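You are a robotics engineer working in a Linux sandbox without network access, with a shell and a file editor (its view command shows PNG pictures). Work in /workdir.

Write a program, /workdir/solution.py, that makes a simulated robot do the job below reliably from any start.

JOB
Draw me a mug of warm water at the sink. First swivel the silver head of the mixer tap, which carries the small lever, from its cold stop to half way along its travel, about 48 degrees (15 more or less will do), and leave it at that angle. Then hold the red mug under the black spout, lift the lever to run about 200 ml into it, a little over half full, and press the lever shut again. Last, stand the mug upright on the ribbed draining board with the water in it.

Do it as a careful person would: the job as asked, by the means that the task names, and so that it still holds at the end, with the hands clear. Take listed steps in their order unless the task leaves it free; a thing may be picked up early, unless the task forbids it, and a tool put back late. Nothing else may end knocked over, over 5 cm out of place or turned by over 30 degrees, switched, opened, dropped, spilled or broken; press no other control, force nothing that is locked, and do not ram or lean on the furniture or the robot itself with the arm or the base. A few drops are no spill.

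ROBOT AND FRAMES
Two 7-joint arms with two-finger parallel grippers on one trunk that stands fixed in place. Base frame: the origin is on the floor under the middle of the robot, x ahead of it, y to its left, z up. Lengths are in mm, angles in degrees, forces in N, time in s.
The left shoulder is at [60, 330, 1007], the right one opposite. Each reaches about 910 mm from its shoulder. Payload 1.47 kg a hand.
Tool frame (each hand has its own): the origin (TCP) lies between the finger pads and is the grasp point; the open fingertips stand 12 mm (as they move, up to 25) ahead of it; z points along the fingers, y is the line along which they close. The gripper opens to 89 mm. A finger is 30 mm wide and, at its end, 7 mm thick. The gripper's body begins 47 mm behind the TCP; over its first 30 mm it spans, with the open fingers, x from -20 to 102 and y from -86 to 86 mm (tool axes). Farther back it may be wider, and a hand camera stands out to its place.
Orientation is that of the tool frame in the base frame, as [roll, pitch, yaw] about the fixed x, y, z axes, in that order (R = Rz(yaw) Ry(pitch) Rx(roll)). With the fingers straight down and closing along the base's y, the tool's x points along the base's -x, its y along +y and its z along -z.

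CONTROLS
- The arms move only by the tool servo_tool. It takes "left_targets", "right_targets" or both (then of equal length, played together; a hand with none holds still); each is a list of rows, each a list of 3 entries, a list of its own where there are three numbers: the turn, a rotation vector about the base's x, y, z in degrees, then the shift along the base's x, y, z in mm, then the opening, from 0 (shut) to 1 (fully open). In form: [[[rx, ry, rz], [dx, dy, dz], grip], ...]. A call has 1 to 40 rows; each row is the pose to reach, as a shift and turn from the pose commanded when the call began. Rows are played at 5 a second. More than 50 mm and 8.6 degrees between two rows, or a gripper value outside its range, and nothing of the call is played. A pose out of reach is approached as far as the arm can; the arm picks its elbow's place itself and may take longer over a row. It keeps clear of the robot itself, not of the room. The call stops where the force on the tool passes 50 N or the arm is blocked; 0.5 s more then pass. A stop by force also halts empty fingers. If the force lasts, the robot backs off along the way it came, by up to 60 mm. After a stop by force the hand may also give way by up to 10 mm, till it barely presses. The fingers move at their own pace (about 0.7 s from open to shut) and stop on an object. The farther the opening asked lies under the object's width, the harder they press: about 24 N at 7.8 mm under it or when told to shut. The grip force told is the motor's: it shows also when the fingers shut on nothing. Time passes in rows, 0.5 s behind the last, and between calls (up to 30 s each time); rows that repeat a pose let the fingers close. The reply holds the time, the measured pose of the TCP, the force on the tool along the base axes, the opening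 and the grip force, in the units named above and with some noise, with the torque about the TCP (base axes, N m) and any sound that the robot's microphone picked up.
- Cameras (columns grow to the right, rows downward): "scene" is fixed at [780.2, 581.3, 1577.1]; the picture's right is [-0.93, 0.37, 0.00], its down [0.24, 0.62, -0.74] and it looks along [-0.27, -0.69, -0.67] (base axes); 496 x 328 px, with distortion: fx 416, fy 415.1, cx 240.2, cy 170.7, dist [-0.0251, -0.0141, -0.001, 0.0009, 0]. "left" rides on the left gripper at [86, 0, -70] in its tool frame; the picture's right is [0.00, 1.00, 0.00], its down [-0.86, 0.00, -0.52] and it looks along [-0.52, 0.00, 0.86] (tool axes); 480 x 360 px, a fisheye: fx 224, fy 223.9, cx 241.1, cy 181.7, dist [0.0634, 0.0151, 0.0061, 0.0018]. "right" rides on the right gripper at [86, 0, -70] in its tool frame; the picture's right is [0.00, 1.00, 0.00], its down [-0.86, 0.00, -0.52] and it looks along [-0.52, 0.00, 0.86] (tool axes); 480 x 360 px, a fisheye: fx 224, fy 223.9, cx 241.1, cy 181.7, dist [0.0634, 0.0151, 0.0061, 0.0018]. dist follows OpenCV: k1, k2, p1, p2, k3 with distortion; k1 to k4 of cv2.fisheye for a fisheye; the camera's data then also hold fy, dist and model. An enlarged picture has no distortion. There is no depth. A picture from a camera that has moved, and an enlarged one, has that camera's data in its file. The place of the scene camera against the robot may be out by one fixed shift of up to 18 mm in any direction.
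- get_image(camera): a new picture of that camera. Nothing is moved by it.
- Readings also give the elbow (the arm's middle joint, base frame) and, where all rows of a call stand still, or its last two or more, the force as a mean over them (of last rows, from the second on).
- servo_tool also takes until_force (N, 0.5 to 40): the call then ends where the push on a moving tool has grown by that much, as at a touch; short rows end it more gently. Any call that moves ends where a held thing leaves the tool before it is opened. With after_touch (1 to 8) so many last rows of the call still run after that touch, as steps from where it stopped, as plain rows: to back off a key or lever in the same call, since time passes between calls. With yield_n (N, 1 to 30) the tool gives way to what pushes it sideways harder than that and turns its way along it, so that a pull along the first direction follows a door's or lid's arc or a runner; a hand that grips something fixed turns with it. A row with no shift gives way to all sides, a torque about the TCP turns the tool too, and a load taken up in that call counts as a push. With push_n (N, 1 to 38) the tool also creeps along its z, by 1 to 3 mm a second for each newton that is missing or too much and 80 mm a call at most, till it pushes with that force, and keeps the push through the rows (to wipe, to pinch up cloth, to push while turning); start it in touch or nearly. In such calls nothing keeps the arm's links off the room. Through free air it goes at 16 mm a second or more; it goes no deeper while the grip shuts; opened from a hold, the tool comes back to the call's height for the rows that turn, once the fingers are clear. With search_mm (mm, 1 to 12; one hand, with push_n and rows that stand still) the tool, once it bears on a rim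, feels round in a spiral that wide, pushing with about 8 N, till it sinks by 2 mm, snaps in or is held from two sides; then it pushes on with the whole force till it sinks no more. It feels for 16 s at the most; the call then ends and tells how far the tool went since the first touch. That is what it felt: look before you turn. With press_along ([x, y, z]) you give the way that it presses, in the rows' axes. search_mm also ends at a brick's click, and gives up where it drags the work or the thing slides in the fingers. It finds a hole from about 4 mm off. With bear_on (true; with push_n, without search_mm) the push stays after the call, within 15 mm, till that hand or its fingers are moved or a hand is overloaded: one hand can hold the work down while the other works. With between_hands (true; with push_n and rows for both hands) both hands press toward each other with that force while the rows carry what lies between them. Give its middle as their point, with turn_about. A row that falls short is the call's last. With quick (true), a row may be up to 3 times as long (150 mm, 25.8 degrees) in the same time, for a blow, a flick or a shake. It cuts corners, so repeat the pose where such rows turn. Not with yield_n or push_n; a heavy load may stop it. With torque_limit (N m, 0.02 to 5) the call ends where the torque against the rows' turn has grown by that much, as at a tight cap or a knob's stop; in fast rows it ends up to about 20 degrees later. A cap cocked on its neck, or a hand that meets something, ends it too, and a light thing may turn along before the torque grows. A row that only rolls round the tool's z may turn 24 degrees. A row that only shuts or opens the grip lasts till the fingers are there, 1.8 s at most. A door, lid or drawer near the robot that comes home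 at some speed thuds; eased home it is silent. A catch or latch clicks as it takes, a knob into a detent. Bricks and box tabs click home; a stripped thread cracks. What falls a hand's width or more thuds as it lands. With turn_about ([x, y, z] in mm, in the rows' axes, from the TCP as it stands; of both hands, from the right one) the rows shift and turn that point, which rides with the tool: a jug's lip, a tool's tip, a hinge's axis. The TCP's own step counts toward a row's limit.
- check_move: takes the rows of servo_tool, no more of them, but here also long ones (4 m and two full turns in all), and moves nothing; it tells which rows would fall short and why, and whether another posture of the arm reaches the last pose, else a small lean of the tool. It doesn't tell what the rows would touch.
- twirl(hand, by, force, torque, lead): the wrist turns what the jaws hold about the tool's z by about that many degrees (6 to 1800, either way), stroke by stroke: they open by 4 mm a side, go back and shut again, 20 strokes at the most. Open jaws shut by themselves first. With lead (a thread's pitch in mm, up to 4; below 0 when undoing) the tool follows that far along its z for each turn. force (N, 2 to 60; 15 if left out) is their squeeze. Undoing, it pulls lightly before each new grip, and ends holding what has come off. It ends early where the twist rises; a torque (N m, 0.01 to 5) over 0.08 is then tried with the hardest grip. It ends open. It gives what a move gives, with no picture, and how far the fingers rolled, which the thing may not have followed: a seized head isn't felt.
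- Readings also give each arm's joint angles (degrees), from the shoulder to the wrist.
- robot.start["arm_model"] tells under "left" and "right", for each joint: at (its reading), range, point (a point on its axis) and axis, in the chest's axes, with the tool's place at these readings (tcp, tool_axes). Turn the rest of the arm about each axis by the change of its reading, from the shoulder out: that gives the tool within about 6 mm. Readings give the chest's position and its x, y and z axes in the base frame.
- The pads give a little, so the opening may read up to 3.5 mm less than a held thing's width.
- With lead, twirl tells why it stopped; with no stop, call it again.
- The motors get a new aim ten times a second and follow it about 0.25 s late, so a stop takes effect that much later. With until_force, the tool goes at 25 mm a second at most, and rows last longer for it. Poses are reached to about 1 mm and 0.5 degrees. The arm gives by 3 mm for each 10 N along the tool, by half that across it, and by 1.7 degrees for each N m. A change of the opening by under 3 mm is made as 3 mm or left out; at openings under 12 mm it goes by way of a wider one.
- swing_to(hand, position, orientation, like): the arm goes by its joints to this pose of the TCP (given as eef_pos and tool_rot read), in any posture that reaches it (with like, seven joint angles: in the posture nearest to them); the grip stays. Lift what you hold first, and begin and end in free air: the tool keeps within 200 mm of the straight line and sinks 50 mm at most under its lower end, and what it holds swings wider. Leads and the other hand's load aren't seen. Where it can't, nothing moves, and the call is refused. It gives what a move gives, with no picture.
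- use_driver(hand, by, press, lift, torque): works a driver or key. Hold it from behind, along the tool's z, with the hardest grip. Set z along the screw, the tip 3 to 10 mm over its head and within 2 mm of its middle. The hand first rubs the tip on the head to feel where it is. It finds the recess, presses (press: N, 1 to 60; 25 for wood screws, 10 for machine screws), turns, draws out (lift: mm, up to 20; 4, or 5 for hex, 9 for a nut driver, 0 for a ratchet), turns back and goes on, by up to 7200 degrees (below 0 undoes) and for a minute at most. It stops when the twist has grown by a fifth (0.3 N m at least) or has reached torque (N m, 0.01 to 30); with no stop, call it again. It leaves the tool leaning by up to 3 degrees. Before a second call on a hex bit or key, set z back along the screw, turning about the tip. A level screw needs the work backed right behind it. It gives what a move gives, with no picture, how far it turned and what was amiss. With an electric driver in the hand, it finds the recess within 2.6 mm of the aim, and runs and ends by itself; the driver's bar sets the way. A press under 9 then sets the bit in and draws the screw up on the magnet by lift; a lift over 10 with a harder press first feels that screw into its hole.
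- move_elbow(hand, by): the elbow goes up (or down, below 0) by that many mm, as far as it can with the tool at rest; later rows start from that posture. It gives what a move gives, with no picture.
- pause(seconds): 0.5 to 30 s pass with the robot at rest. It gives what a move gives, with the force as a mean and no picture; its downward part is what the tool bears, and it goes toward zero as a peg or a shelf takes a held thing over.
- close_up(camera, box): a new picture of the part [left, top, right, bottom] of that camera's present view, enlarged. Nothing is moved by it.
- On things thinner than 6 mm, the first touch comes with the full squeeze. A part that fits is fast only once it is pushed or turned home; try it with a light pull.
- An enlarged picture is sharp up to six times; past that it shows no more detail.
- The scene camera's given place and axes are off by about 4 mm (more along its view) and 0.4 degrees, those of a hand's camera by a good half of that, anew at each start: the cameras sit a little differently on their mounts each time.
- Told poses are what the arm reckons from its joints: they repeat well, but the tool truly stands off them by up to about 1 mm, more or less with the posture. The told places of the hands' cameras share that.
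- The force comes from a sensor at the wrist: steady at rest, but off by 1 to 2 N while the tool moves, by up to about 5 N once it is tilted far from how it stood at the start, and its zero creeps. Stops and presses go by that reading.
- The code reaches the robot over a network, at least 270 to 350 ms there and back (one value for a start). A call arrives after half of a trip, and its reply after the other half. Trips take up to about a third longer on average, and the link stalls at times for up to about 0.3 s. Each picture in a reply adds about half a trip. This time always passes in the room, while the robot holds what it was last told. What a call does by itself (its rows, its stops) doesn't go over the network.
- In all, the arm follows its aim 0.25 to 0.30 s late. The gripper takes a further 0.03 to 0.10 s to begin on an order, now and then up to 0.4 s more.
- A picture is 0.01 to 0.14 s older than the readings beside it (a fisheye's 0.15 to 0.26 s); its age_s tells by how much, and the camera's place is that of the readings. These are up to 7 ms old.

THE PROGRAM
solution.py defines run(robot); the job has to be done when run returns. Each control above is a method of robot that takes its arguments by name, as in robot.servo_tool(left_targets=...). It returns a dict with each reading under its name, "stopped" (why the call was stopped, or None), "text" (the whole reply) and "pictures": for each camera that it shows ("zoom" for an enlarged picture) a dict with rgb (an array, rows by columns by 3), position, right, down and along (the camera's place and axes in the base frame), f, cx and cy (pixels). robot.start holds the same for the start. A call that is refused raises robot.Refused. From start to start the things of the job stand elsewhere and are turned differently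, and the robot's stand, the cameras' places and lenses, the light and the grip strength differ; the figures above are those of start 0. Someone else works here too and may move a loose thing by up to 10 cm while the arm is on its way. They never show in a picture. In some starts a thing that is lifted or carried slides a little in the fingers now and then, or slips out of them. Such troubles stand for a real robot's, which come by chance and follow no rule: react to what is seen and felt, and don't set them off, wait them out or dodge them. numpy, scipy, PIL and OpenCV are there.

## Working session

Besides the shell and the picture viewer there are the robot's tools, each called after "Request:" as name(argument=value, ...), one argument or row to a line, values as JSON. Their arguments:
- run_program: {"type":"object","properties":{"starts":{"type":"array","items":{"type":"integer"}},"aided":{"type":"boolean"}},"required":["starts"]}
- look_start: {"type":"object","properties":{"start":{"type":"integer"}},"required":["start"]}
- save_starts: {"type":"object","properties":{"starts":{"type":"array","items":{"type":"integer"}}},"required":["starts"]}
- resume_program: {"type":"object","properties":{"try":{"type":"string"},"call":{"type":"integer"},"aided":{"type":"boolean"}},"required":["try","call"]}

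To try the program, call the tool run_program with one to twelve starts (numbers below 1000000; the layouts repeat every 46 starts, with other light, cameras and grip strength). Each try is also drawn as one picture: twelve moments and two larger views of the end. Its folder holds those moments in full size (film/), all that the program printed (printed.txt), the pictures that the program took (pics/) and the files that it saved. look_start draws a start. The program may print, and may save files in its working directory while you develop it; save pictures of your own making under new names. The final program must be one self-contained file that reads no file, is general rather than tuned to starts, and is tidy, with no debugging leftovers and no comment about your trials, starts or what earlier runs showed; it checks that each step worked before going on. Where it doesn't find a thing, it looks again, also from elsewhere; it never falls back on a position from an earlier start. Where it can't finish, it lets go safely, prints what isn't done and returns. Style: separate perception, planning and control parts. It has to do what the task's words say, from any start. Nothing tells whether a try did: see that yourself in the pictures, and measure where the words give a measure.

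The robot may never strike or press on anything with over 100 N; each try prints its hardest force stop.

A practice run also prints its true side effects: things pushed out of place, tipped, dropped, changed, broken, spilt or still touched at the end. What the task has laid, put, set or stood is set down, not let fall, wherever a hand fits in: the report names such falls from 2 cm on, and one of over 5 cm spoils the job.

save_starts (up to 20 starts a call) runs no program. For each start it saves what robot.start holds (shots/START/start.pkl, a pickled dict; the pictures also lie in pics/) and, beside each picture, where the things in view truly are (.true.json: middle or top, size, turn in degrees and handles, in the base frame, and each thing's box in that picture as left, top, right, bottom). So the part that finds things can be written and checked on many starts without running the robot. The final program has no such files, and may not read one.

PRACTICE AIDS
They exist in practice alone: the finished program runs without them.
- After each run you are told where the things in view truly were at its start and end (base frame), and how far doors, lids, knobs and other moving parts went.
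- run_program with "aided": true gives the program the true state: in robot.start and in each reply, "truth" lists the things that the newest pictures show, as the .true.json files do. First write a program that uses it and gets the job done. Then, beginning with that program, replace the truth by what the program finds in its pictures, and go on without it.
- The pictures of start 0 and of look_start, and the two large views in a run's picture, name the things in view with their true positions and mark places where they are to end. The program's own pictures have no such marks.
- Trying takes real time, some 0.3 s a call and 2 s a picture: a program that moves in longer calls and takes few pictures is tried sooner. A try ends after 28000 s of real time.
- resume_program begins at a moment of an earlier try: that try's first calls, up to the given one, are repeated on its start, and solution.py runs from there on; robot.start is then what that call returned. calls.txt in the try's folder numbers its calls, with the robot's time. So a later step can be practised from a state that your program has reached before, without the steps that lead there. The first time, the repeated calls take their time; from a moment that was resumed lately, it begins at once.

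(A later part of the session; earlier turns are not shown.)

```bash
cd /workdir; cat dev/src/c_percept.py
```

```text
# ======================================================================================
# Perception
# ======================================================================================

class View:
    """A picture from a hand camera, whole (fisheye) or enlarged (pinhole)."""

    def __init__(self, picture, tool, mount_error):
        self.tool = tool
        self.told_position = np.array(picture["position"], float)
        self.correct(mount_error)
        self.axes = np.array([picture[name] for name in ("right", "down", "along")], float)
        self.focal = np.array([picture["f"], picture.get("fy", picture["f"])], float)
        self.centre = np.array([picture["cx"], picture["cy"]], float)
        self.fisheye = picture["dist"] if picture.get("model") == "fisheye" else None
        rgb = cv2.GaussianBlur(np.asarray(picture["rgb"], np.float32), (0, 0), 0.8)
        red, green, blue = np.moveaxis(rgb, -1, 0)
        self.size = np.array(red.shape[::-1])
        self.shade = rgb.mean(axis=2) / 128.0
        self.redness = (red - np.maximum(green, blue)) / (red + 25.0)
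        self.greenness = (green - blue) / (green + 25.0)
        self.warmth = np.log((red + 8.0) / (blue + 8.0))

    def correct(self, mount_error):
        self.position = self.told_position + self.tool.axes @ mount_error

    def project(self, points):
        x, y, z = np.moveaxis((points - self.position) @ self.axes.T, -1, 0)
        off_axis = np.hypot(x, y) + 1e-9
        angle = np.minimum(np.arctan2(off_axis, z), 1.5)
        if self.fisheye is None:
            radius = np.tan(angle)
        else:
            radius = angle * np.polyval([*self.fisheye[::-1], 1.0], angle ** 2)
        return np.stack([x, y], axis=-1) * (radius / off_axis)[..., None] * self.focal + self.centre

    def sample(self, image, points):
        """What the image shows at these points in the room; NaN outside the picture."""
        column, row = np.moveaxis(self.project(points), -1, 0)
        return map_coordinates(image, [row, column], order=1, cval=np.nan)

    def across(self, points, tangents):
        """Unit vectors square to both the tangents and the lines of sight."""
        return unit(np.cross(tangents, points - self.position))


def fit_edges(views, outline, guess, channel, least_step, reaches):
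    """Adjusts a model's parameters till its outline lies on edges in the pictures.

    outline(parameters, view) gives points on the edges, and the directions in which the
    channel rises across them. Returns the parameters and the share of the visible outline
    that has found its edge.
    """
    parameters = np.array(guess, float)
    for reach in reaches:
        offsets = np.linspace(-reach, reach, 41)
        matches, visible = [], 0
        for view in views:
            points, rising = outline(parameters, view)
            probes = points[:, None] + offsets[:, None] * rising[:, None]
            image = getattr(view, channel)
            steps = (view.sample(image, probes + 0.6 * rising[:, None])
                     - view.sample(image, probes - 0.6 * rising[:, None]))
            inside = ~np.isnan(steps).any(axis=1)
            steps = np.nan_to_num(steps)
            found = inside & (steps.max(axis=1) > least_step)
            edges = probes[np.arange(len(points)), steps.argmax(axis=1)]
            sight = unit(edges - view.position)
            normals = unit(rising - sight * np.sum(rising * sight, axis=1, keepdims=True))
            matches.append((view, found, normals[found]))
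            visible += inside.sum()

        def misses(trial):
            """How far each point lies off its edge, in mm at a distance of 200 mm."""
            return np.concatenate([
                200.0 * np.sum(unit(outline(trial, view)[0][found] - view.position) * normals, axis=1)
                for view, found, normals in matches])

        if sum(found.sum() for _, found, _ in matches) < 5 * len(parameters):
            return parameters, 0.0
        parameters = least_squares(misses, parameters, loss="cauchy", f_scale=max(0.5, reach / 5)).x
    return parameters, float(np.sum(np.abs(misses(parameters)) < 1.2) / visible)


def measure_mount_error(view):
    """How far the camera sits off its told place (tool axes), from where its open fingers show.

    Gives None where the background is too dark to tell.
    """
    edges = [((10.2, 44.4, 10.9), (-10.0, 44.4, 10.9), (0.0, -0.7, 0.7), 8),
             ((-14.0, 44.4, 5.9), (-14.0, 44.4, -16.0), (-0.5, -0.85, 0.0), 7),
             ((15.2, 52.1, 6.9), (15.2, 52.1, -3.1), (0.4, 0.9, 0.0), 4),
             ((15.2, 46.4, 10.9), (15.2, 50.1, 10.9), (0.7, 0.0, 0.7), 3)]
    points = np.vstack([np.linspace(start, end, count) for start, end, _, count in edges])
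    outward = np.vstack([np.tile(direction, (count, 1)) for _, _, direction, count in edges])
    points, outward = (np.vstack([finger, finger * (1, -1, 1)]) for finger in (points, outward))
    tool = view.tool

    def outline(error, _view):
        origin = tool.position + view.position - view.told_position
        return origin + (points - error) @ tool.axes.T, outward @ tool.axes.T

    error, support = fit_edges([view], outline, np.zeros(3), "shade", 0.04, (7.0, 4.0, 2.0, 1.5))
    return error if support > 0.87 and np.linalg.norm(error) < 10.0 else None


def spout_outline(tap, view):
    """Both flanks of the black tube, and its two ends, where it enters the chrome."""
    middle = tap.tube()
    side = view.across(middle, np.gradient(middle, axis=0))
    points = [middle + tap.TUBE_RADIUS * side, middle - tap.TUBE_RADIUS * side]
    rising = [side, -side]
    for end in (tap.column + tap.TUBE_FOOT * UP, tap.outlet + (tap.TUBE_END - tap.OUTLET) * UP):
        spokes = heading(azimuth_of(view.position - end) + np.linspace(-50.0, 50.0, 11))
        points.append(end + tap.TUBE_RADIUS * spokes)
        rising.append(np.tile(-UP, (len(spokes), 1)))
    return np.vstack(points), np.vstack(rising)


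def refine_tap(views, tap, reaches):
    def shifted(parameters):
        return replace(tap, column=parameters[:3], spout_azimuth=parameters[3])

    parameters, support = fit_edges(views, lambda trial, view: spout_outline(shifted(trial), view),
                                    [*tap.column, tap.spout_azimuth], "shade", 0.04, reaches)
    return shifted(parameters) if support > 0.5 else None


def search_tap(views):
    """Finds the black arch of the spout, anywhere in front of the robot, or gives None."""
    disc = cv2.getStructuringElement(cv2.MORPH_ELLIPSE, (33, 33))
    dark_lines = [cv2.morphologyEx(np.log(view.shade + 0.15), cv2.MORPH_BLACKHAT, disc) for view in views]
    dark_lines = [cv2.GaussianBlur(np.minimum(image, 0.7), (0, 0), 2.0) for image in dark_lines]
    columns = grid(np.arange(600, 1050, 12.0), np.arange(-300, 250, 12.0), np.arange(850, 1010, 14.0))
    columns = columns.reshape(-1, 3)
    best_score, best = -1.0, None
    for swivel in (-12.0, -6.0, 0.0, 6.0, 12.0):
        tap = Tap(np.zeros(3), 0.0, Tap.SPOUT_AT_REST + swivel)
        points = columns[:, None] + tap.tube()[::4]
        scores = sum(np.nan_to_num(view.sample(image, points)).mean(axis=1)
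                     for view, image in zip(views, dark_lines))
        if scores.max() > best_score:
            best_score, best = scores.max(), replace(tap, column=columns[scores.argmax()])
    return refine_tap(views, best, (14.0, 8.0, 5.0, 3.0))


def rib_yaw(view, tap):
    """The sink's yaw, from the way the ribs of its draining board run; None if none show."""
    yaws = np.arange(-20.0, 20.1, 0.25)
    back, left = np.moveaxis(grid(np.arange(-110.0, 30.0, 2.0), np.arange(90.0, 270.0, 5.0)), -1, 0)
    contrasts = []
    for yaw in yaws:
        patch = view.sample(view.shade, replace(tap, yaw=yaw).at(back, left, tap.WORKTOP))
        contrasts.append(np.abs(np.nan_to_num(np.diff(patch, axis=0)).mean(axis=1)).std())
    if max(contrasts) < 2.0 * np.median(contrasts):
        return None
    return float(yaws[np.argmax(contrasts)])


def head_angle(view, tap):
    """How far the head stands from its cold stop, read off the streaks along its shiny lever."""
    angles = np.arange(-6.0, 101.0, 1.0)
    lengths = np.arange(30.0, tap.LEVER_LENGTH - 2, 1.5)
    widths = np.arange(-tap.LEVER_RADIUS - 1.0, tap.LEVER_RADIUS + 1.1, 0.5)
    scores = []
    for angle in angles:
        direction = tap.lever_direction(angle)
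        middle = tap.lever_pivot + np.outer(lengths, direction)
        side = view.across(middle, direction)
        patch = view.sample(view.shade, middle[:, None] + widths[:, None] * side[:, None])
        crosswise = np.abs(np.diff(patch, axis=1)).mean(axis=1)[1:]
        lengthwise = np.abs(np.diff(patch, axis=0)).mean(axis=1)
        scores.append(np.nan_to_num(np.percentile(crosswise - lengthwise / 3.0, 25)))
    scores = np.array(scores)
    best = angles[scores.argmax()]
    if scores.max() < 1.4 * max(scores[np.abs(angles - best) > 12.0].max(), 0.005):
        return None
    peak = (np.abs(angles - best) <= 8.0) * np.maximum(scores - scores.max() / 2, 0.0)
    return float(np.average(angles, weights=peak))


def refine_mug(view, mug, may_lean=False):
    """Fits the rim of a mug that is roughly known; gives None if it isn't there."""
    sideways = mug.spokes(4)[:2]
    freedoms = 5 if may_lean else 3
    round_about = mug.spokes(60)
    glaze_shows = np.sum(round_about * unit(view.position - mug.rim - mug.RADIUS * round_about), axis=1) > -0.72

    def shifted(parameters):
        change = np.r_[parameters, np.zeros(5 - freedoms)]
        return replace(mug, rim=mug.rim + change[:3], axis=unit(mug.axis + change[3:] @ sideways / 40.0))

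    def outline(parameters, _view):
        trial = shifted(parameters)
        spokes = trial.spokes(60)[glaze_shows]
        return trial.rim + trial.LINING_RADIUS * spokes, spokes

    parameters, support = fit_edges([view], outline, np.zeros(freedoms), "redness", 0.03, (8.0, 4.0, 2.5, 2.0))
    return shifted(parameters) if support > 0.55 else None


def likeliest_rim(view, rims):
    """Of these places, the one that best shows a level ring, red outside and white inside."""
    spokes = heading(np.arange(0.0, 360.0, 15.0))
    red = np.clip(view.redness, 0.0, 0.4)
    ring = np.max([view.sample(red, rims[:, None] + radius * spokes) for radius in (38.0, 39.5, 41.0)], axis=0)
    lining = view.sample(red, rims[:, None] + 33.0 * spokes)
    return rims[np.clip(np.nan_to_num(ring - lining), -0.15, 0.15).mean(axis=1).argmax()]


def search_held_mug(view, rim):
    """Finds the mug in the fingers, where it may have slid down from this place; or gives None."""
    sideways = np.arange(-8.0, 8.1, 2.0)
    rims = rim + grid(sideways, sideways, np.arange(-46.0, 4.1, 2.0)).reshape(-1, 3)
    return refine_mug(view, Mug(likeliest_rim(view, rims), UP), may_lean=True)


def red_patch(view, tap):
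    """The middle of the biggest red patch on the sink unit or beside it, or None."""
    back, left = np.moveaxis(grid(np.arange(-520.0, -10.0, 2.0), np.arange(-430.0, 470.0, 2.0)), -1, 0)
    points = tap.at(back, left, tap.WORKTOP + 60.0)
    red = (view.sample(view.redness, points) > 0.36) & (view.sample(view.greenness, points) < 0.3)
    red = cv2.morphologyEx(red.astype(np.uint8), cv2.MORPH_OPEN, np.ones((3, 3)))
    count, labels, stats, _ = cv2.connectedComponentsWithStats(red)
    if count < 2 or stats[1:, cv2.CC_STAT_AREA].max() < 30:
        return None
    return points[labels == 1 + stats[1:, cv2.CC_STAT_AREA].argmax()].mean(axis=0)


def search_mug(view, near, level):
    """Finds the rim of a mug that stands upright at this level near a point, or gives None."""
    steps = np.arange(-130.0, 130.0, 2.0)
    rims = grid(near[0] + steps, near[1] + steps, [level + Mug.HEIGHT]).reshape(-1, 3)
    return refine_mug(view, Mug(likeliest_rim(view, rims), UP))


def handle_azimuth(view, mug):
    """The way the handle points, in a view from above; None if it doesn't show."""
    azimuths = np.arange(0.0, 360.0, 3.0)
    bow = [(52.0, -14.0), (58.0, -15.0), (64.0, -19.0), (69.0, -26.0), (72.0, -36.0)]
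    points = np.stack([mug.rim + out * heading(azimuths) + up * UP for out, up in bow], axis=1)
    red = np.nan_to_num(view.sample(np.clip(view.redness, 0.2, 0.5), points), nan=0.2).mean(axis=1)
    scores = red - np.maximum(np.roll(red, 7), np.roll(red, -7))
    if scores.max() < 0.1:
        return None
    near = np.abs(wrap(azimuths - azimuths[scores.argmax()])) <= 15.0
    return azimuth_of((near * np.maximum(scores, 0.0)) @ heading(azimuths))


def water_in(view, mug):
    """The ml in the mug, from where its lining turns bluish; None if no water line shows."""
    depths = np.arange(4.0, Mug.INNER_DEPTH, 0.5)
    spokes = heading(azimuth_of(mug.rim - view.position) + np.linspace(-90.0, 90.0, 61))
    lines = (mug.rim - np.outer(depths, mug.axis))[:, None] + Mug.INNER_RADIUS * spokes
    upward = 1.2 * UP + 0.5 * spokes
    steps = view.sample(view.warmth, lines + upward) - view.sample(view.warmth, lines - upward)
    steps = np.median(np.nan_to_num(steps), axis=1)
    if steps.max() < 0.055:
        return None
    return float(np.pi * Mug.INNER_RADIUS ** 2 * (Mug.INNER_DEPTH - depths[steps.argmax()]) / 1000.0)


def is_free(view, foot, radius):
    """Whether the worktop shows, with no cloth or sponge on it, within this radius of a point."""
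    points = foot + np.linspace(0.0, radius, 8)[:, None, None] * heading(np.arange(0.0, 360.0, 15.0))
    return bool(np.mean(view.sample(view.greenness, points) < 0.33) > 0.99)
```

```bash
cd /workdir; cat dev/src/d_plan.py dev/src/e_control.py
```

```text
# ======================================================================================
# Planning
# ======================================================================================

WARM = 48.0                 # the head's angle from its cold stop
WATER = 200.0               # ml
CARRYING_LIFT = 45.0        # takes the mug's foot over the sponge
SHOULDERS = {"left": np.array([60.0, 330.0, 0.0]), "right": np.array([60.0, -330.0, 0.0])}


def station(position, azimuth, dip, posture):
    """A pose in free air, with the joint angles in which the arm is to take it."""
    return Pose(np.array(position, float), tool_axes(azimuth, dip)), posture


RIGHT_REST = station((370, -290, 1300), 8, 90, (8, -14, 0, 73, 0, 121, 0))
LEFT_REST = station((480, 500, 1250), 20, 60, (-20, -22, 0, 103, 0, 68, 0))
TAP_LOOKOUTS = (
    (station((540, 300, 1250), -25, 28, (29, -36, -24, 130, 15, 26, -34)),
     station((500, 100, 1230), 0, 20, (16, -30, 15, 130, -60, 28, 75))),
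    (station((470, 200, 1340), -15, 15, (14, -45, 3, 135, -1, 15, 3)),
     station((500, 0, 1300), -10, 30, (33, -15, 10, 105, -40, 44, 52))))


def bearing(side, point):
    """The azimuth of a point from a shoulder."""
    return azimuth_of(point - SHOULDERS[side])


def reach(side, point):
    return level_distance(point, SHOULDERS[side])


def beside_tap(tap):
    """Over the board, clear of the spout, with a slanting view of the head."""
    return station(tap.at(-190.0, 150.0, 145.0), tap.yaw + 8.0, 27, (2, -8, 28, 122, -78, 34, 100))


def way_to_head(tap):
    """From beside the tap to just before the head, passing the nozzle at a distance."""
    axes = tool_axes(tap.yaw, 27)
    return Pose(tap.at(-140.0, 55.0, 95.0), axes), Pose(tap.at(-75.0, 12.0, 32.0), axes)


def head_swivel(tap, angle):
    """The grip on the head, and then the poses that take it from this angle to warm.

    The fingers start rolled a little toward cold, which keeps the hand off the spout all along.
    """
    roll = np.clip(angle - 18.0, -18.0, 30.0)
    level = Pose(tap.head, tool_axes(tap.yaw, 27)).backed(19.0)
    return [level.turned(tap.head_axis, roll + share * (WARM + 0.5 - angle), tap.head)
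            for share in np.linspace(0.0, 1.0, 9)]


def lever_grip(tap, head_angle, lift):
    """The fingers point the same way at any lift; they only roll to keep flat on the lever."""
    lever = tap.lever_direction(head_angle, lift)
    along = tool_axes(tap.yaw - 5.0, 25)[:, 2]
    closing = unit(np.cross(along, lever))
    axes = np.column_stack([np.cross(closing, along), closing, along])
    return Pose(tap.lever_pivot + 64.0 * lever, axes).backed(12.0)


def board_lookouts(tap):
    for back, left, up in ((-390.0, 185.0, 254.0), (-370.0, 60.0, 330.0), (-340.0, 290.0, 290.0)):
        position = tap.at(back, left, up)
        swing = -bearing("left", position)
        yield station(position, tap.yaw, 75, (swing, -10, 0, 100, 0, 80, swing))


def standing_places(tap):
    """Spots on the ribs of the draining board, those that suit the right arm first."""
    spots = [(back, left) for back in (-340.0, -365.0) for left in np.arange(120.0, 256.0, 15.0)]

    def awkwardness(spot):
        return abs(reach("right", tap.at(*spot, 0.0)) - 620.0) + abs(spot[0] + 340.0)

    return [tap.at(*spot, tap.WORKTOP) for spot in sorted(spots, key=awkwardness)]


def suits_side_grip(mug, slack=0.0):
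    """The right hand needs the mug at arm's length, with the handle pointing away from it."""
    swing = bearing("right", mug.rim)
    return (abs(reach("right", mug.rim) - 625.0) < 90.0 + 2.0 * slack and abs(swing - 50.0) < 15.0 + slack
            and abs(wrap(mug.handle - swing)) < 30.0 + 2.0 * slack)


def top_grip_azimuth(mug, twist):
    """For a grip from above that misses the handle and leaves the wrist room for this twist."""
    def strain(option):
        offset, half_turn = option
        roll = wrap(mug.handle + half_turn + offset - bearing("left", mug.rim))
        return max(abs(roll), abs(roll + twist)) + 0.5 * abs(offset)

    options = [(offset, half_turn) for offset in (-30, -15, 0, 15, 30) for half_turn in (0, 180)]
    return mug.handle + sum(min(options, key=strain))


def top_grip(rim, azimuth):
    return Pose(rim - 22.0 * UP, tool_axes(azimuth, 90))


def side_grip(rim):
    return Pose(rim - 33.0 * UP, tool_axes(bearing("right", rim), 22)).backed(7.0)


def side_stations(rim):
    """The two stations by which the right arm unfolds from its rest to just above the mug."""
    swing = bearing("right", rim)
    above = side_grip(rim).backed(60.0).shifted(93.0 * UP)
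    return (station(SHOULDERS["right"] + 500.0 * heading(swing) + 1200.0 * UP, swing, 70,
                    (swing, -8, 0, 94, 0, 74, 0)),
            (above, (swing, -5, 0, 150, 0, -34, 0)))


def carrying(rim, hold):
    """The right hand's pose that has the mug's rim at this point; hold is the rim in tool axes."""
    axes = tool_axes(bearing("right", rim), 22)
    return Pose(rim - axes @ hold, axes)


def way_to_spout(tap):
    """Places of the rim: high over the bowl's edge, lowered beside the outlet, and under it."""
    ahead = heading(bearing("right", tap.outlet))
    under = tap.outlet - 20.0 * UP - 7.0 * ahead
    beside = under - 12.0 * ahead + 85.0 * np.cross(UP, ahead)
    return at_height(beside, tap.rim_level + CARRYING_LIFT), beside, under


# ======================================================================================
# Control
# ======================================================================================

class Failed(Exception):
    """A step of the job hasn't worked."""


class Hand:
    """One arm, with its gripper and its camera."""
    FULL_GAP = 89.0
    MM_PER_DEGREE = 5.8     # so that a step that is short enough also turns little enough

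    def __init__(self, robot, side):
        self.robot, self.side = robot, side
        self.reply = robot.start
        self.aim = self.pose
        self.opening = min(self.gap, self.FULL_GAP)
        self.mount_error = None

    def call(self, control, **arguments):
        try:
            return getattr(self.robot, control)(**arguments)
        except self.robot.Refused as refusal:
            raise Failed(f"the {self.side} arm's {control} was refused: {refusal}") from None

    @property
    def pose(self):
        axes = Rotation.from_euler("xyz", self.reply[f"{self.side}_tool_rot"], degrees=True).as_matrix()
        return Pose(np.array(self.reply[f"{self.side}_eef_pos"], float), axes)

    @property
    def gap(self):
        return self.reply[f"{self.side}_finger_gap"]

    @property
    def time(self):
        return self.reply["time"]

    def check_arrival(self):
        off = np.linalg.norm(self.pose.position - self.aim.position)
        askew = np.linalg.norm(turn_between(self.pose.axes, self.aim.axes))
        if self.reply["stopped"] or off > 10.0 or askew > 6.0:
            self.aim = self.pose
            raise Failed(f"the {self.side} hand didn't get there ({self.reply['stopped'] or 'it fell short'})")

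    def swing(self, pose, posture):
        orientation = Rotation.from_matrix(pose.axes).as_euler("xyz", degrees=True)
        self.reply = self.call("swing_to", hand=self.side, position=pose.position.tolist(),
                               orientation=orientation.tolist(), like=[float(joint) for joint in posture])
        self.aim = pose
        self.check_arrival()

    def play(self, poses, openings, **options):
        """One row for each pose. Tells whether the rows were stopped."""
        rows = [[turn_between(self.aim.axes, pose.axes).tolist(), (pose.position - self.aim.position).tolist(),
                 float(opening) / self.FULL_GAP] for pose, opening in zip(poses, openings)]
        self.reply = self.call("servo_tool", **{f"{self.side}_targets": rows}, **options)
        self.aim = self.pose if self.reply["stopped"] else poses[-1]
        return bool(self.reply["stopped"])

    def steps_along(self, poses, step):
        """Poses at most a step apart through these poses, easing in and out."""
        corners = [self.aim, *poses]
        lengths = [max(np.linalg.norm(after.position - before.position), 1e-3,
                       self.MM_PER_DEGREE * np.linalg.norm(turn_between(before.axes, after.axes)))
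                   for before, after in zip(corners, corners[1:])]
        count = int(np.ceil(sum(lengths) / step)) + 2
        pace = np.minimum(np.minimum(np.arange(1, count + 1), np.arange(count, 0, -1)), 3)
        progress = np.interp(np.cumsum(pace) / pace.sum() * sum(lengths),
                             np.r_[0.0, np.cumsum(lengths)], np.arange(len(corners)))
        legs = np.minimum(progress.astype(int), len(poses) - 1)
        return [corners[leg].toward(corners[leg + 1], done - leg) for leg, done in zip(legs, progress)]

    def move(self, *poses, step=45.0, opening=None):
        self.opening = self.opening if opening is None else opening
        steps = self.steps_along(poses, step)
        for first in range(0, len(steps), 40):
            self.play(steps[first:first + 40], [self.opening] * 40)
            self.check_arrival()

    def feel_toward(self, pose, force, step=5.0):
        """Moves slowly, and tells whether it met something on the way."""
        count = int(np.clip(np.ceil(np.linalg.norm(pose.position - self.aim.position) / step), 1, 40))
        steps = [self.aim.toward(pose, (index + 1) / count) for index in range(count)]
        touched = self.play(steps, [self.opening] * count, until_force=force)
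        if not touched:
            self.check_arrival()
        return touched

    def grip(self, *openings):
        """Takes the fingers through these openings, and gives the gap that they end at."""
        self.opening = openings[-1]
        if self.play([self.aim] * len(openings), openings):
            self.play([self.aim], [self.opening])
        return self.gap

    def weigh(self, seconds):
        """The downward force on the tool, up to an offset that holds while both arms are at rest."""
        self.reply = self.call("pause", seconds=seconds)
        return -self.reply[f"{self.side}_mean force"][2]

    def view_of(self, picture):
        return View(picture, self.pose, np.zeros(3) if self.mount_error is None else self.mount_error)

    def look(self):
        """A picture. The first that shows the open fingers well also sets the camera's true place."""
        picture = self.call("get_image", camera=self.side)["pictures"][self.side]
        if self.mount_error is None and self.gap > self.FULL_GAP - 0.6:
            self.mount_error = measure_mount_error(self.view_of(picture))
        return self.view_of(picture)

    def enlarge(self, view, point, radius):
        """A close-up of what lies within this radius of a point in the present view."""
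        half = view.focal[0] * np.arctan2(radius, np.linalg.norm(point - view.position))
        half = np.clip(half, 30.0, view.size.min() / 2)
        middle = np.clip(view.project(point), half, view.size - half)
        box = [int(edge) for edge in (*(middle - half), *(middle + half))]
        return self.view_of(self.call("close_up", camera=self.side, box=box)["pictures"]["zoom"])
```

```bash
cd /workdir; cat dev/src/f_job.py; cat dev/tail_dev.py dev/tail_drop.py
```

```text
# ======================================================================================
# The job
# ======================================================================================

class Job:
    NEWTONS_PER_ML = 0.00981
    USUAL_FLOW = 21.0       # ml a second; counts till the flow has been weighed
    SHUTTING_LAG = 1.2      # seconds of flow between the last picture and the last drop

    def __init__(self, robot):
        self.left, self.right = Hand(robot, "left"), Hand(robot, "right")
        self.tap = None
        self.head_angle = None
        self.place = None       # the free spot of the board where the mug is to stand
        self.hold = None        # the mug's rim in the right hand's axes, while that hand has it
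        self.dropped = False
        self.lever_lift = 12.0
        self.water = 0.0
        self.head_set = self.mug_stood = False

    @property
    def mug_filled(self):
        return self.water > WATER - 30.0

    def left_undone(self):
        steps = (("swivel the head to warm", self.head_set), ("run the water into the mug", self.mug_filled),
                 ("stand the full mug on the draining board", self.mug_stood))
        return [step for step, done in steps if not done]

    def do(self):
        self.right.swing(*RIGHT_REST)
        self.find_tap()
        self.set_head()
        for _ in range(10):
            mug, view = self.survey_board()
            try:
                if suits_side_grip(mug):
                    self.serve_mug(mug)
                    return
                self.present_mug(mug, view)
            except Failed as failure:
                print(f"Trying again: {failure}.")
        raise Failed("too many tries with the mug")

    # ---- the head of the tap

    def find_tap(self):
        """Finds the tap from afar, then measures it from close by. Ends before its head."""
        left, views = self.left, []
        for lookouts in TAP_LOOKOUTS:
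            for lookout in lookouts:
                left.swing(*lookout)
                views.append(left.look())
            tap = search_tap(views)
            if tap:
                break
        else:
            raise Failed("the tap wasn't found")
        left.move(beside_tap(tap)[0], opening=left.FULL_GAP)
        whole = left.look()
        close = left.enlarge(whole, tap.at(10.0, -10.0, 45.0), 75.0)
        yaws = [yaw for yaw in (rib_yaw(view, tap) for view in (whole, *views)) if yaw is not None]
        if not yaws:
            raise Failed("the ribs of the draining board weren't found")
        tap = replace(tap, yaw=yaws[0])
        left.move(*way_to_head(tap), opening=64.0)
        views += [whole, close, left.look()]
        if left.mount_error is not None:
            for view in views:
                view.correct(left.mount_error)
        self.tap = refine_tap(views, tap, (5.0, 3.0, 2.0))
        if self.tap is None:
            raise Failed("the tap looks different from close by")
        angle = head_angle(close, self.tap)
        self.head_angle = angle if angle is not None and angle > 10.0 else 0.0

    def read_head(self):
        """Draws back from the head and looks at its lever, if need be from more places than one."""
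        left, tap = self.left, self.tap
        passing, _ = way_to_head(tap)
        beside, _ = beside_tap(tap)
        for way in ((passing, beside), (passing,), (beside, beside.shifted(60.0 * heading(tap.yaw + 90.0)))):
            left.move(*way)
            angle = head_angle(left.enlarge(left.look(), tap.at(-9.0, 0.0, 45.0), 75.0), tap)
            if angle is not None:
                if way[-1] is not beside:
                    left.move(beside)
                return angle
        raise Failed("the tap's lever can't be made out")

    def swivel_head(self):
        """Grips the head, turns it to warm and lets go. Begins and ends before the head."""
        left, tap = self.left, self.tap
        grip, *swivel = head_swivel(tap, self.head_angle)
        left.move(grip.backed(30.0), step=30.0)
        try:
            if left.feel_toward(grip, 8.0):
                raise Failed("the fingers met something on their way to the head")
            gap = left.grip(*(tap.HEAD_WIDTH + np.array([10.0, 6.5, 3.0, -0.5, -4.0, -10.0])))
            if abs(gap - tap.HEAD_WIDTH) > 4.0:
                raise Failed("the fingers missed the head")
            left.move(*swivel, step=25.0)
        except Failed as failure:
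            print(f"Looking again: {failure}.")
        left.grip(62.0)
        left.move(left.aim.backed(33.0), way_to_head(tap)[1], step=35.0)

    def set_head(self):
        for _ in range(4):
            self.swivel_head()
            self.head_angle = self.read_head()
            print(f"The head stands {self.head_angle:.0f} degrees from its cold stop.")
            if abs(self.head_angle - WARM) < 7.0:
                self.head_set = True
                return
            self.left.move(*way_to_head(self.tap), opening=64.0)
        raise Failed("the head didn't come to stand at warm")

    # ---- finding and gripping the mug

    def spot_mug(self, hand, view=None):
        """The upright mug as this hand's camera sees it from where it is, or None."""
        view = view or hand.look()
        patch = red_patch(view, self.tap)
        if patch is None:
            return None
        close = hand.enlarge(view, patch, 115.0)
        mug = search_mug(close, patch, self.tap.worktop)
        if mug is None or abs(mug.rim[2] - self.tap.rim_level) > 15.0:
            return None
        return replace(mug, rim=at_height(mug.rim, self.tap.rim_level), handle=handle_azimuth(close, mug))

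    def survey_board(self):
        """Finds a free spot for the mug, from above. Gives the mug and the view that shows it."""
        for lookout in board_lookouts(self.tap):
            self.left.swing(*lookout)
            view = self.left.look()
            mug = self.spot_mug(self.left, view)
            free = [place for place in standing_places(self.tap) if is_free(view, place, 70.0)]
            if mug and mug.handle is not None and free:
                self.place = free[0]
                return mug, view
        raise Failed("no upright mug, or no free spot for it, was found")

    def grip_mug(self, hand, mug, grip_at, distance):
        """Brings the open fingers round the mug, from this far off, and shuts them. Gives its rim."""
        hand.move(grip_at(mug.rim).backed(distance), opening=hand.FULL_GAP)
        seen = self.spot_mug(hand)
        if seen is None or level_distance(seen.rim, mug.rim) > 15.0:
            raise Failed("the mug has moved")
        grip = grip_at(seen.rim)
        hand.move(grip.backed(distance - 12.0))
        if hand.feel_toward(grip, 5.0):
            raise Failed("the fingers met something on their way to the mug")
        between = refine_mug(hand.look(), seen)
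        if between is None or level_distance(between.rim, seen.rim) > 6.0:
            raise Failed("the mug isn't between the fingers")
        hand.grip(0.0)
        if not self.has_mug(hand):
            raise Failed("the fingers missed the mug")
        return between.rim

    @staticmethod
    def has_mug(hand):
        return hand.opening == 0.0 and 60.0 < hand.gap < 2 * Mug.RADIUS + 5.0

    def present_mug(self, mug, view):
        """The left hand stands the mug on the free spot, with its handle away from the right arm."""
        left = self.left
        goal = self.place + Mug.HEIGHT * UP
        twist = wrap(bearing("right", goal) - mug.handle)
        azimuth = top_grip_azimuth(mug, twist)
        start, end = top_grip(mug.rim, azimuth), top_grip(goal, azimuth + twist)
        way = np.linspace(at_height(mug.rim, self.tap.worktop), self.place, 8)
        lift = (14.0 if all(is_free(view, foot, 50.0) for foot in way) else CARRYING_LIFT) * UP
        try:
            rim = self.grip_mug(left, mug, lambda rim: top_grip(rim, azimuth), 67.0)
            left.move(left.aim.shifted(lift), step=8.0)
            lifted = refine_mug(left.look(), Mug(rim + lift, UP))
            if lifted is None or lifted.rim[2] < rim[2] + lift[2] - 7.0:
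                raise Failed("the mug slid in the fingers")
            left.move(*(Pose(start.toward(end, share).position + lift, tool_axes(azimuth + share * twist, 90))
                        for share in np.linspace(0.0, 1.0, 5)[1:]), step=40.0)
        finally:
            if self.has_mug(left):
                left.feel_toward(left.aim.shifted(-lift - 8.0 * UP), 4.0, step=3.0)
            left.grip(left.FULL_GAP)
            left.move(left.aim.raised_to(self.tap.rim_level + 60.0), step=25.0)

    # ---- carrying the mug

    def serve_mug(self, mug):
        """The right hand takes the mug, holds it under the spout and stands it on the board."""
        self.left.swing(*LEFT_REST)
        for pose, posture in side_stations(mug.rim):
            self.right.swing(pose, posture)
        spot = mug.rim
        try:
            self.take_mug()
            spot = self.place
            if not self.mug_filled:
                self.fill_mug()
        finally:
            self.carry_back(spot)
            self.set_mug_down()
            mug = self.withdraw(spot)
        if mug is None or level_distance(mug.rim, self.place) > 35.0 or self.dropped:
            raise Failed("the mug didn't come to stand at its place")
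        if not self.mug_filled:
            raise Failed("the mug isn't full enough")
        self.mug_stood = True
        print(f"The mug stands on the draining board with {self.water:.0f} ml in it.")

    @property
    def held_rim(self):
        pose = self.right.pose
        return pose.position + pose.axes @ self.hold

    def check_hold(self):
        """Sees how full the mug is and how it sits in the right hand. Tells whether it sits well."""
        right = self.right
        if not self.has_mug(right):
            self.hold, self.dropped, self.water = None, True, 0.0
            raise Failed("the mug has left the fingers")
        view = right.look()
        mug = search_held_mug(view, self.held_rim)
        if mug is None:
            return False
        self.water = water_in(view, mug) or self.water
        above = mug.rim - right.pose.position
        self.hold = right.pose.axes.T @ above
        return above[2] > 12.0 and mug.lean < 8.0

    def carry(self, *rims):
        """Takes the mug's rim through these points. Tells whether the mug still sits well."""
        try:
            self.right.move(*(carrying(rim, self.hold) for rim in rims), step=24.0)
        except Failed:
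            self.check_hold()
            return False
        return self.check_hold()

    def take_mug(self):
        """Grips the mug from the side and lifts it."""
        right = self.right
        mug = self.spot_mug(right)
        if mug is None or mug.handle is None or not suits_side_grip(mug, slack=5.0):
            raise Failed("the mug has moved")
        rim = self.grip_mug(right, mug, side_grip, 70.0)
        self.hold, self.dropped = right.pose.axes.T @ (rim - right.pose.position), False
        if not self.carry(at_height(rim, self.tap.rim_level + CARRYING_LIFT)):
            raise Failed("the mug has slid in the fingers")

    def fill_mug(self):
        high, beside, under = way_to_spout(self.tap)
        if not (self.carry(high, beside) and self.carry(under)):
            raise Failed("the mug has slid in the fingers")
        self.draw_water()

    def carry_back(self, spot):
        """Takes the mug, as long as it is in the hand, to above this spot."""
        high, beside, _ = way_to_spout(self.tap)
        with suppress(Failed):
            for _ in range(5):
                if self.hold is None or level_distance(self.held_rim, spot) < 20.0:
                    return
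                if level_distance(self.held_rim, self.tap.outlet) < 70.0:
                    self.carry(beside)
                else:
                    self.carry(at_height(self.held_rim, high[2]), at_height(spot, high[2]))

    def set_mug_down(self):
        """Lowers the mug, if it is in the hand, till it stands, and opens the fingers."""
        right = self.right
        if self.hold is not None:
            for depth in (10.0, 160.0):
                goal = at_height(self.held_rim, self.tap.rim_level - depth)
                if right.feel_toward(carrying(goal, self.hold), 4.0, step=3.5):
                    break
            self.hold, self.dropped = None, not self.has_mug(right)
        right.grip(right.FULL_GAP)

    def withdraw(self, spot):
        """Takes the empty right hand to its rest. Gives the mug as it was seen on the way."""
        right = self.right
        midway, (above, _) = side_stations(at_height(spot, self.tap.rim_level))
        if right.aim.position[2] < above.position[2] - 10.0:
            clear = right.aim.backed(70.0)
            right.move(clear, clear.raised_to(above.position[2]), step=25.0)
        right.move(above)
        mug = self.spot_mug(right)
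        right.swing(*midway)
        right.swing(*RIGHT_REST)
        return mug

    # ---- the water

    def work_lever(self, lift):
        self.left.move(lever_grip(self.tap, self.head_angle, lift), step=20.0)

    def weigh_water(self, seconds):
        """The time, and the load on the right hand counted in ml: only its changes tell anything."""
        load = self.right.weigh(seconds) / self.NEWTONS_PER_ML
        return self.right.time, load

    def run_water(self):
        """Lifts the lever till the water runs well, and returns when it is time to shut it.

        The flow is weighed. What it adds up to counts only as long as no water line shows.
        """
        while self.lever_lift < 23.0:
            self.work_lever(self.lever_lift)
            before, flow, weighings = self.water, self.USUAL_FLOW, []
            while flow > 8.0:
                time_left = (WATER - self.water) / flow - self.SHUTTING_LAG
                if time_left < 2.2:
                    time.sleep(max(time_left, 0.0))
                    self.water = WATER
                    return
                weighings.append(self.weigh_water(0.5))
                if len(weighings) > 2:
                    times, loads = np.transpose(weighings)
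                    flow = max(theilslopes(loads, times)[0], 0.0)
                self.water = before + flow * (self.right.time - self.left.time)
                if not self.check_hold():
                    return
            self.lever_lift += 2.5
        raise Failed("no water reaches the mug")

    def shut_lever(self):
        """Presses the lever home, and makes sure that the water has stopped."""
        for lift in (-5.0, -6.0, -7.5):
            with suppress(Failed):
                self.work_lever(lift)
                (_, first), (_, second) = self.weigh_water(1.0), self.weigh_water(1.0)
                if second < first + 8.0:
                    return
        raise Failed("the tap still runs")

    def draw_water(self):
        """The left hand works the lever, while the right holds the mug under the spout."""
        left, tap = self.left, self.tap
        beside, posture = beside_tap(tap)
        passing = way_to_head(tap)[0].shifted(25.0 * UP)
        grip = lever_grip(tap, self.head_angle, 0.0)
        before = grip.backed(45.0).shifted(6.0 * heading(tap.yaw + 90.0))
        left.swing(beside, posture)
        try:
            left.move(passing, before, opening=36.0)
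            if left.feel_toward(grip, 8.0) or not 5.0 < left.grip(0.0) < 15.0:
                raise Failed("the fingers missed the lever")
            for _ in range(4):
                if not self.check_hold() or self.mug_filled:
                    break
                try:
                    self.run_water()
                finally:
                    self.shut_lever()
        finally:
            left.grip(36.0)
            left.move(before, passing, beside)
            left.swing(*LEFT_REST)


def run(robot):
    job = Job(robot)
    try:
        job.do()
    except Failed as failure:
        print(f"Stopped: {failure}. Not done: {'; '.join(job.left_undone())}.")

import pickle,traceback,builtins
_log=[]
def log(*a): _log.append(' '.join(map(str,a)))
def print(*a): log(*a); builtins.print(*a)
class Spy:
    def __init__(s,robot):
        s.r=robot; s.start=robot.start; s.Refused=robot.Refused; s.last=dict(robot.start); s.views=[]; s.n=0
        s.T={t['name']:t for t in robot.start.get('truth',[])}
    def __getattr__(s,name):
        def f(**k):
            r=getattr(s.r,name)(**k); s.n+=1
            now={t['name']:t for t in r.get('truth',[])}; s.T.update(now)
            if 'left_eef_pos' in r and name not in('get_image','close_up'):
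                s.last=r; hs=[h for h in('left','right') if h+'_targets' in k or k.get('hand')==h] or ['right']
                for h in hs: log('  #%d %s %s t%.1f'%(s.n,name[:5],h[0],r['time']),r[h+'_eef_pos'],'F',r.get(h+'_mean force',r[h+'_force']),'gap',r[h+'_finger_gap'],'q',np.round(r[h+'_joint angles']).astype(int).tolist(),(r['stopped'] or '')[:90],' '.join(l for l in r['text'].split('\n') if 'sound' in l.lower() or 'hear' in l.lower()))
            else:
                cam=k['camera'] if name=='get_image' else 'zoom'; c=dict(r['pictures'][cam]); rgb=c.pop('rgb')
                s.views.append(('%d%s'%(s.n,k['camera'][0]+('z' if cam=='zoom' else '')),c,cv2.imencode('.png',rgb[:,:,::-1])[1],dict(s.T),{a:b for a,b in s.last.items() if a not in('pictures','text','truth','arm_model')}))
                m=now.get('mug')
                if cam!='zoom': log('  #%d pic %s'%(s.n,cam),[now[n].get('now') for n in sorted(now) if n.startswith('tap')],m and ('mug',(np.array(m['centre'])-19*heading(float(m['yaw']))).round(0)[:2].tolist(),m['foot_top_z'],m['yaw'],m['tilt']))
            return r
        return f
def _trace(cls,name,show):
    g=getattr(cls,name)
    def f(self,*a,**k):
        r=g(self,*a,**k); log('  '+name,show(self,r)); return r
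    setattr(cls,name,f)
_trace(Job,'check_hold',lambda s,r:(r,s.hold,round(s.water)))
_trace(Job,'spot_mug',lambda s,r:r and (r.rim,r.handle and round(r.handle)))
_trace(Job,'find_tap',lambda s,r:(s.tap.at(0,0,0),s.tap.yaw,s.head_angle,s.left.mount_error))
_trace(Job,'weigh_water',lambda s,r:round(r[1]))
_run=run
def run(robot):
    np.set_printoptions(suppress=True,precision=1); spy=Spy(robot)
    try: _run(spy)
    except Exception: print(traceback.format_exc())
    pickle.dump(spy.views,open('views.pkl','wb')); open('log.txt','w').write('\n'.join(_log)+'\n')

# ---- dev only: shortcut to the carry, let the mug go on the way
SHARE={57:.25,169:.35,107:.45,-6:.52,-70:.58,-34:.64,-100:.70,-169:.76,-138:.82,37:.88,74:.94,-125:1.0}
def _find_tap(self):
    T={t['name']:t for t in self.left.robot.start['truth']}
    K=np.array(T['tap heat knob']['pivot'],float)
    self.tap=Tap(K+[37,-2.5,0],0.0,-152.8); self.head_angle=0.0
    self.share=SHARE.get(int(T['mug']['yaw']),0.7)
    self.left.swing(*TAP_LOOKOUTS[0][0]); self.left.look()
class Done(Exception): pass
def _fill(self):
    r=self.right; tap=self.tap
    steps=r.steps_along([carrying(rim,self.hold) for rim in way_to_spout(tap)],24.0)
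    k=min(int(self.share*len(steps)),len(steps)-1)
    log('drop row',k,'of',len(steps),steps[k].position-tap.at(0,0,0))
    r.play(steps[:k+1],[0.0]*k+[86.0]); r.opening=89.0; self.hold=None
    r.grip(89.0)
    r.move(r.aim.backed(90.0), r.aim.backed(90.0).raised_to(1060.0))
    for back,left,up,dip in ((-330,-190,130,60),(-360,-30,150,55),(-220,-290,150,70)):
        p=tap.at(back,left,up); sw=bearing('right',p)
        r.swing(Pose(p,tool_axes(sw,dip)),(sw,-5,0,105,0,45,0))
        v=r.look(); patch=red_patch(v,tap)
        log('truth',r.robot.T['mug'])
        if patch is not None: r.enlarge(v,patch,80.0)
    rep=r.call('check_move',right_targets=[[[0,0,0],[0,0,-100],1.0],[[0,0,0],[600,0,-100],1.0]]) if 0 else r.robot.r.check_move(right_targets=[[[0,0,0],[0,0,-100],1.0],[[0,0,0],[600,0,-100],1.0]])
    log({k:v for k,v in rep.items() if k not in('truth','pictures')})
    raise Done()
def _serve(self,mug):
    self.left.swing(*LEFT_REST)
    for pose, posture in side_stations(mug.rim): self.right.swing(pose, posture)
    try: self.take_mug()
    except Failed:
        self.set_mug_down(); self.withdraw(mug.rim); raise
    self.fill_mug()
Job.find_tap=_find_tap; Job.set_head=lambda s:None; Job.fill_mug=_fill; Job.serve_mug=_serve
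```

```bash
cd /workdir; ls runs | tail -15; for s in 3 4 5 7; do echo == $s; tail -22 runs/018_start$s/log.txt | cut -c1-420; done
```

```text
017_start43
017_start44
017_start45
018_start0
018_start1
018_start10
018_start11
018_start2
018_start3
018_start4
018_start5
018_start6
018_start7
018_start8
018_start9
== 3
  #31 servo r t48.2 [337.8, 161.8, 946.3] F [-0.9, 1.1, -1.6] gap 88.9 q [58, 16, 2, 147, 1, -51, -1]  
  #32 servo r t51.4 [364.6, 208.2, 924.7] F [-0.4, 1.0, -1.5] gap 88.9 q [61, 26, 0, 135, 0, -49, 0]  
  #33 pic right [-0.0, 0.0, 0.0] ('mug', [368.0, 213.0], [860.0, 955.0], 57.0, 0)
  #34 servo r t53.7 [364.1, 208.5, 924.9] F [-0.34, 0.89, -1.46] gap 77.5 q [61, 26, 0, 135, 0, -49, 0]  
  #35 servo r t55.3 [364.3, 208.3, 968.5] F [-0.8, 0.7, -4.5] gap 77.5 q [60, 19, 0, 136, 0, -42, 0]  
  #36 pic right [-0.0, 0.0, 0.0] ('mug', [367.0, 213.0], [904.0, 999.0], 57.0, 0)
  check_hold (True, array([31.4, -0.3, -5.5]), 0)
drop row 10 of 20 [-238.9   15.3   42.9]
  #37 servo r t59.4 [468.5, 4.3, 968.5] F [-0.1, 1.2, -1.5] gap 85.5 q [48, 7, -8, 154, 1, -49, 0]  
  #38 servo r t61.0 [468.5, 4.3, 968.4] F [-0.3, 1.03, -1.48] gap 88.9 q [48, 7, -8, 154, 1, -49, 0]  
  #39 servo r t62.9 [403.6, -45.7, 1028.6] F [-0.5, 0.6, -1.4] gap 88.9 q [47, -22, -3, 169, 10, -36, -7] stopped in row 6 (right hand): the arm was blocked (forearm on something outside); the com 
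Trying again: the right hand didn't get there (stopped in row 6 (right hand): the arm was blocked (forearm on something outside); the commanded pose is now the measured one).
  #40 swing l t65.1 [317.8, 172.8, 1179.3] F [0.7, 0.0, -0.1] gap 88.9 q [39, -40, 0, 120, -10, 88, 38]  
  #41 pic left [-0.0, 0.0, 0.0] ('mug', [542.0, -291.0], [693.0, 815.0], 81.0, 89)
  spot_mug None
  #43 swing l t68.7 [338.1, 48.6, 1255.9] F [0.5, 0.9, -0.3] gap 88.9 q [32, -16, 16, 87, -7, 97, 46]  
  #44 pic left [-0.0, 0.0, 0.0] ('mug', [542.0, -291.0], [693.0, 815.0], 81.0, 89)
  spot_mug None
  #46 swing l t72.4 [368.3, 279.0, 1216.0] F [0.3, 0.8, -0.2] gap 88.9 q [10, -37, 1, 112, -2, 90, 10]  
  #47 pic left [-0.0, 0.0, 0.0] ('mug', [542.0, -291.0], [693.0, 815.0], 81.0, 89)
  spot_mug None
Stopped: no upright mug, or no free spot for it, was found. Not done: swivel the head to warm; run the water into the mug; stand the full mug on the draining board.
== 4
  #40 servo r t68.0 [414.3, 173.6, 924.9] F [-0.7, -0.5, -0.4] gap 88.9 q [53, 26, 3, 135, 1, -50, -1]  
  #41 pic right [-0.0, 0.0, 0.0] ('mug', [417.0, 177.0], [860.0, 955.0], 55.0, 0)
  #42 servo r t70.3 [414.2, 173.3, 924.9] F [-0.58, -0.49, -0.26] gap 76.7 q [53, 26, 3, 135, 1, -50, -2]  
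  #43 servo r t72.0 [413.8, 173.5, 969.5] F [-0.8, -0.5, -3.3] gap 76.7 q [52, 18, 3, 136, 1, -43, -2]  
  #44 pic right [-0.0, 0.0, 0.0] ('mug', [417.0, 177.0], [904.0, 1000.0], 55.0, 0)
  check_hold (True, array([31. , -0.1, -5.3]), 0)
drop row 11 of 20 [-222.7    4.9   43.3]
  #45 servo r t76.3 [534.9, -55.8, 969.5] F [-0.6, -0.5, -0.2] gap 86.3 q [37, 10, -7, 150, 0, -48, 1]  
  #46 servo r t77.5 [534.8, -55.8, 969.3] F [-0.56, -0.44, -0.12] gap 86.3 q [37, 10, -7, 150, 0, -48, 1]  
  #47 servo r t79.5 [462.3, -97.2, 1059.5] F [-0.6, -0.5, -0.3] gap 86.3 q [38, -24, -4, 164, 11, -29, -10]  
  #48 swing r t82.3 [451.6, -98.6, 1056.1] F [-0.5, -0.5, 0.0] gap 86.3 q [39, -32, -10, 157, -8, 4, 7] stopped (right hand): the arm was blocked (forearm on something outside); the commanded po 
Trying again: the right hand didn't get there (stopped (right hand): the arm was blocked (forearm on something outside); the commanded pose is now the measured one).
  #49 swing l t85.4 [368.6, 124.2, 1179.8] F [0.1, 0.0, -0.2] gap 88.9 q [39, -27, 1, 112, -9, 84, 40]  
  #50 pic left [-0.0, 0.0, 0.0] ('mug', [519.0, -283.0], [693.0, 816.0], 18.0, 89)
  spot_mug None
  #52 swing l t88.6 [388.4, -1.2, 1255.8] F [0.3, -0.2, -0.2] gap 88.9 q [41, -1, 10, 73, -12, 99, 49]  
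  #53 pic left [-0.0, 0.0, 0.0] ('mug', [519.0, -283.0], [693.0, 816.0], 18.0, 89)
  spot_mug None
  #55 swing l t92.4 [418.3, 228.4, 1215.4] F [0.2, -0.4, -0.3] gap 88.9 q [19, -26, 0, 105, -5, 87, 19]  
  #56 pic left [-0.0, 0.0, 0.0] ('mug', [519.0, -283.0], [693.0, 816.0], 18.0, 89)
  spot_mug None
Stopped: no upright mug, or no free spot for it, was found. Not done: swivel the head to warm; run the water into the mug; stand the full mug on the draining board.
== 5
  #40 servo r t66.6 [415.0, 164.0, 925.1] F [0.1, 0.4, 0.1] gap 88.9 q [52, 25, 2, 137, 0, -50, -1]  
  #41 pic right [-0.0, 0.0, 0.0] ('mug', [418.0, 168.0], [860.0, 955.0], 54.0, 0)
  #42 servo r t69.3 [414.9, 163.7, 925.2] F [0.21, 0.21, 0.33] gap 77.2 q [52, 25, 2, 137, 0, -50, -1]  
  #43 servo r t71.0 [415.1, 163.5, 969.2] F [0.0, 0.2, -3.0] gap 77.2 q [52, 18, 3, 138, 0, -44, -1]  
  #44 pic right [-0.0, 0.0, 0.0] ('mug', [418.0, 168.0], [904.0, 999.0], 54.0, 0)
  check_hold (True, array([31.2, -0.6, -5.6]), 0)
drop row 11 of 18 [-210.2  -33.5   33. ]
  #45 servo r t75.5 [547.6, -44.1, 958.7] F [0.2, 0.3, 0.1] gap 85.6 q [37, 14, -7, 147, -1, -49, 2]  
  #46 servo r t77.1 [547.6, -44.0, 958.7] F [0.09, 0.33, 0.11] gap 88.9 q [37, 14, -7, 147, -1, -49, 2]  
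  #47 servo r t79.2 [475.3, -86.4, 1059.9] F [0.0, 0.3, 0.2] gap 88.9 q [36, -20, -4, 161, 5, -29, -5]  
  #48 swing r t80.8 [485.7, -105.0, 1060.5] F [0.0, 0.3, 0.2] gap 88.9 q [32, -22, -2, 160, 7, -22, -6] stopped (right hand): the arm was blocked (forearm on something outside); the commanded po 
Trying again: the right hand didn't get there (stopped (right hand): the arm was blocked (forearm on something outside); the commanded pose is now the measured one).
  #49 swing l t83.1 [367.4, 173.9, 1180.2] F [0.2, 0.2, -0.2] gap 88.9 q [31, -33, 1, 116, -8, 84, 32]  
  #50 pic left [-0.0, 0.0, 0.0] ('mug', [629.0, -155.0], [693.0, 815.0], 43.0, 89)
  spot_mug None
  #52 swing l t86.4 [388.2, 48.4, 1255.7] F [0.1, 0.1, 0.0] gap 88.9 q [32, -9, 12, 82, -9, 96, 43]  
  #53 pic left [-0.0, 0.0, 0.0] ('mug', [629.0, -155.0], [693.0, 815.0], 43.0, 89)
  spot_mug None
  #55 swing l t89.5 [417.6, 279.1, 1216.0] F [0.1, -0.2, -0.1] gap 88.9 q [8, -29, 1, 107, -2, 87, 9]  
  #56 pic left [-0.0, 0.0, 0.0] ('mug', [629.0, -155.0], [693.0, 815.0], 43.0, 89)
  spot_mug None
Stopped: no upright mug, or no free spot for it, was found. Not done: swivel the head to warm; run the water into the mug; stand the full mug on the draining board.
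== 7
truth {'name': 'mug', 'centre': [518.0, -394.0, 758.0], 'size': [116.0, 78.0, 95.0], 'yaw': -119.0, 'tilt': 89, 'foot_top_z': [705.0, 811.0], 'handles': [[499.0, -443.0, 745.0]]}
  #46 swing r t82.4 [537.6, -399.2, 1075.9] F [0.0, 0.1, -0.2] gap 88.8 q [-8, -15, 0, 121, 0, 54, 0]  
  #47 pic right [-0.0, 0.0, 0.0] ('mug', [527.0, -377.0], [705.0, 811.0], -119.0, 89)
truth {'name': 'mug', 'centre': [518.0, -394.0, 758.0], 'size': [116.0, 78.0, 95.0], 'yaw': -119.0, 'tilt': 89, 'foot_top_z': [705.0, 811.0], 'handles': [[499.0, -443.0, 745.0]]}
{'stopped': None, 'text': 'right hand would fall short: row 2 (row 2: the arm is stretched; short by 300.0 mm and 0.0 degrees; no clear posture reaches the last pose from here)', 'right hand would fall short': 'row 2 (row 2: the arm is stretched; short by 300.0 mm and 0.0 degrees; no clear posture reaches the last pose from here)'}
Traceback (most recent call last):
  File "solution.py", line 1112, in run
    try: _run(spy)
         ~~~~^^^^^
  File "solution.py", line 1074, in run
    job.do()
    ~~~~~~^^
  File "solution.py", line 744, in do
    self.serve_mug(mug)
    ~~~~~~~~~~~~~~^^^^^
  File "solution.py", line 1148, in _serve
    self.fill_mug()
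    ~~~~~~~~~~~~~^^
  File "solution.py", line 1141, in _fill
    raise Done()
<run_path>.Done
```

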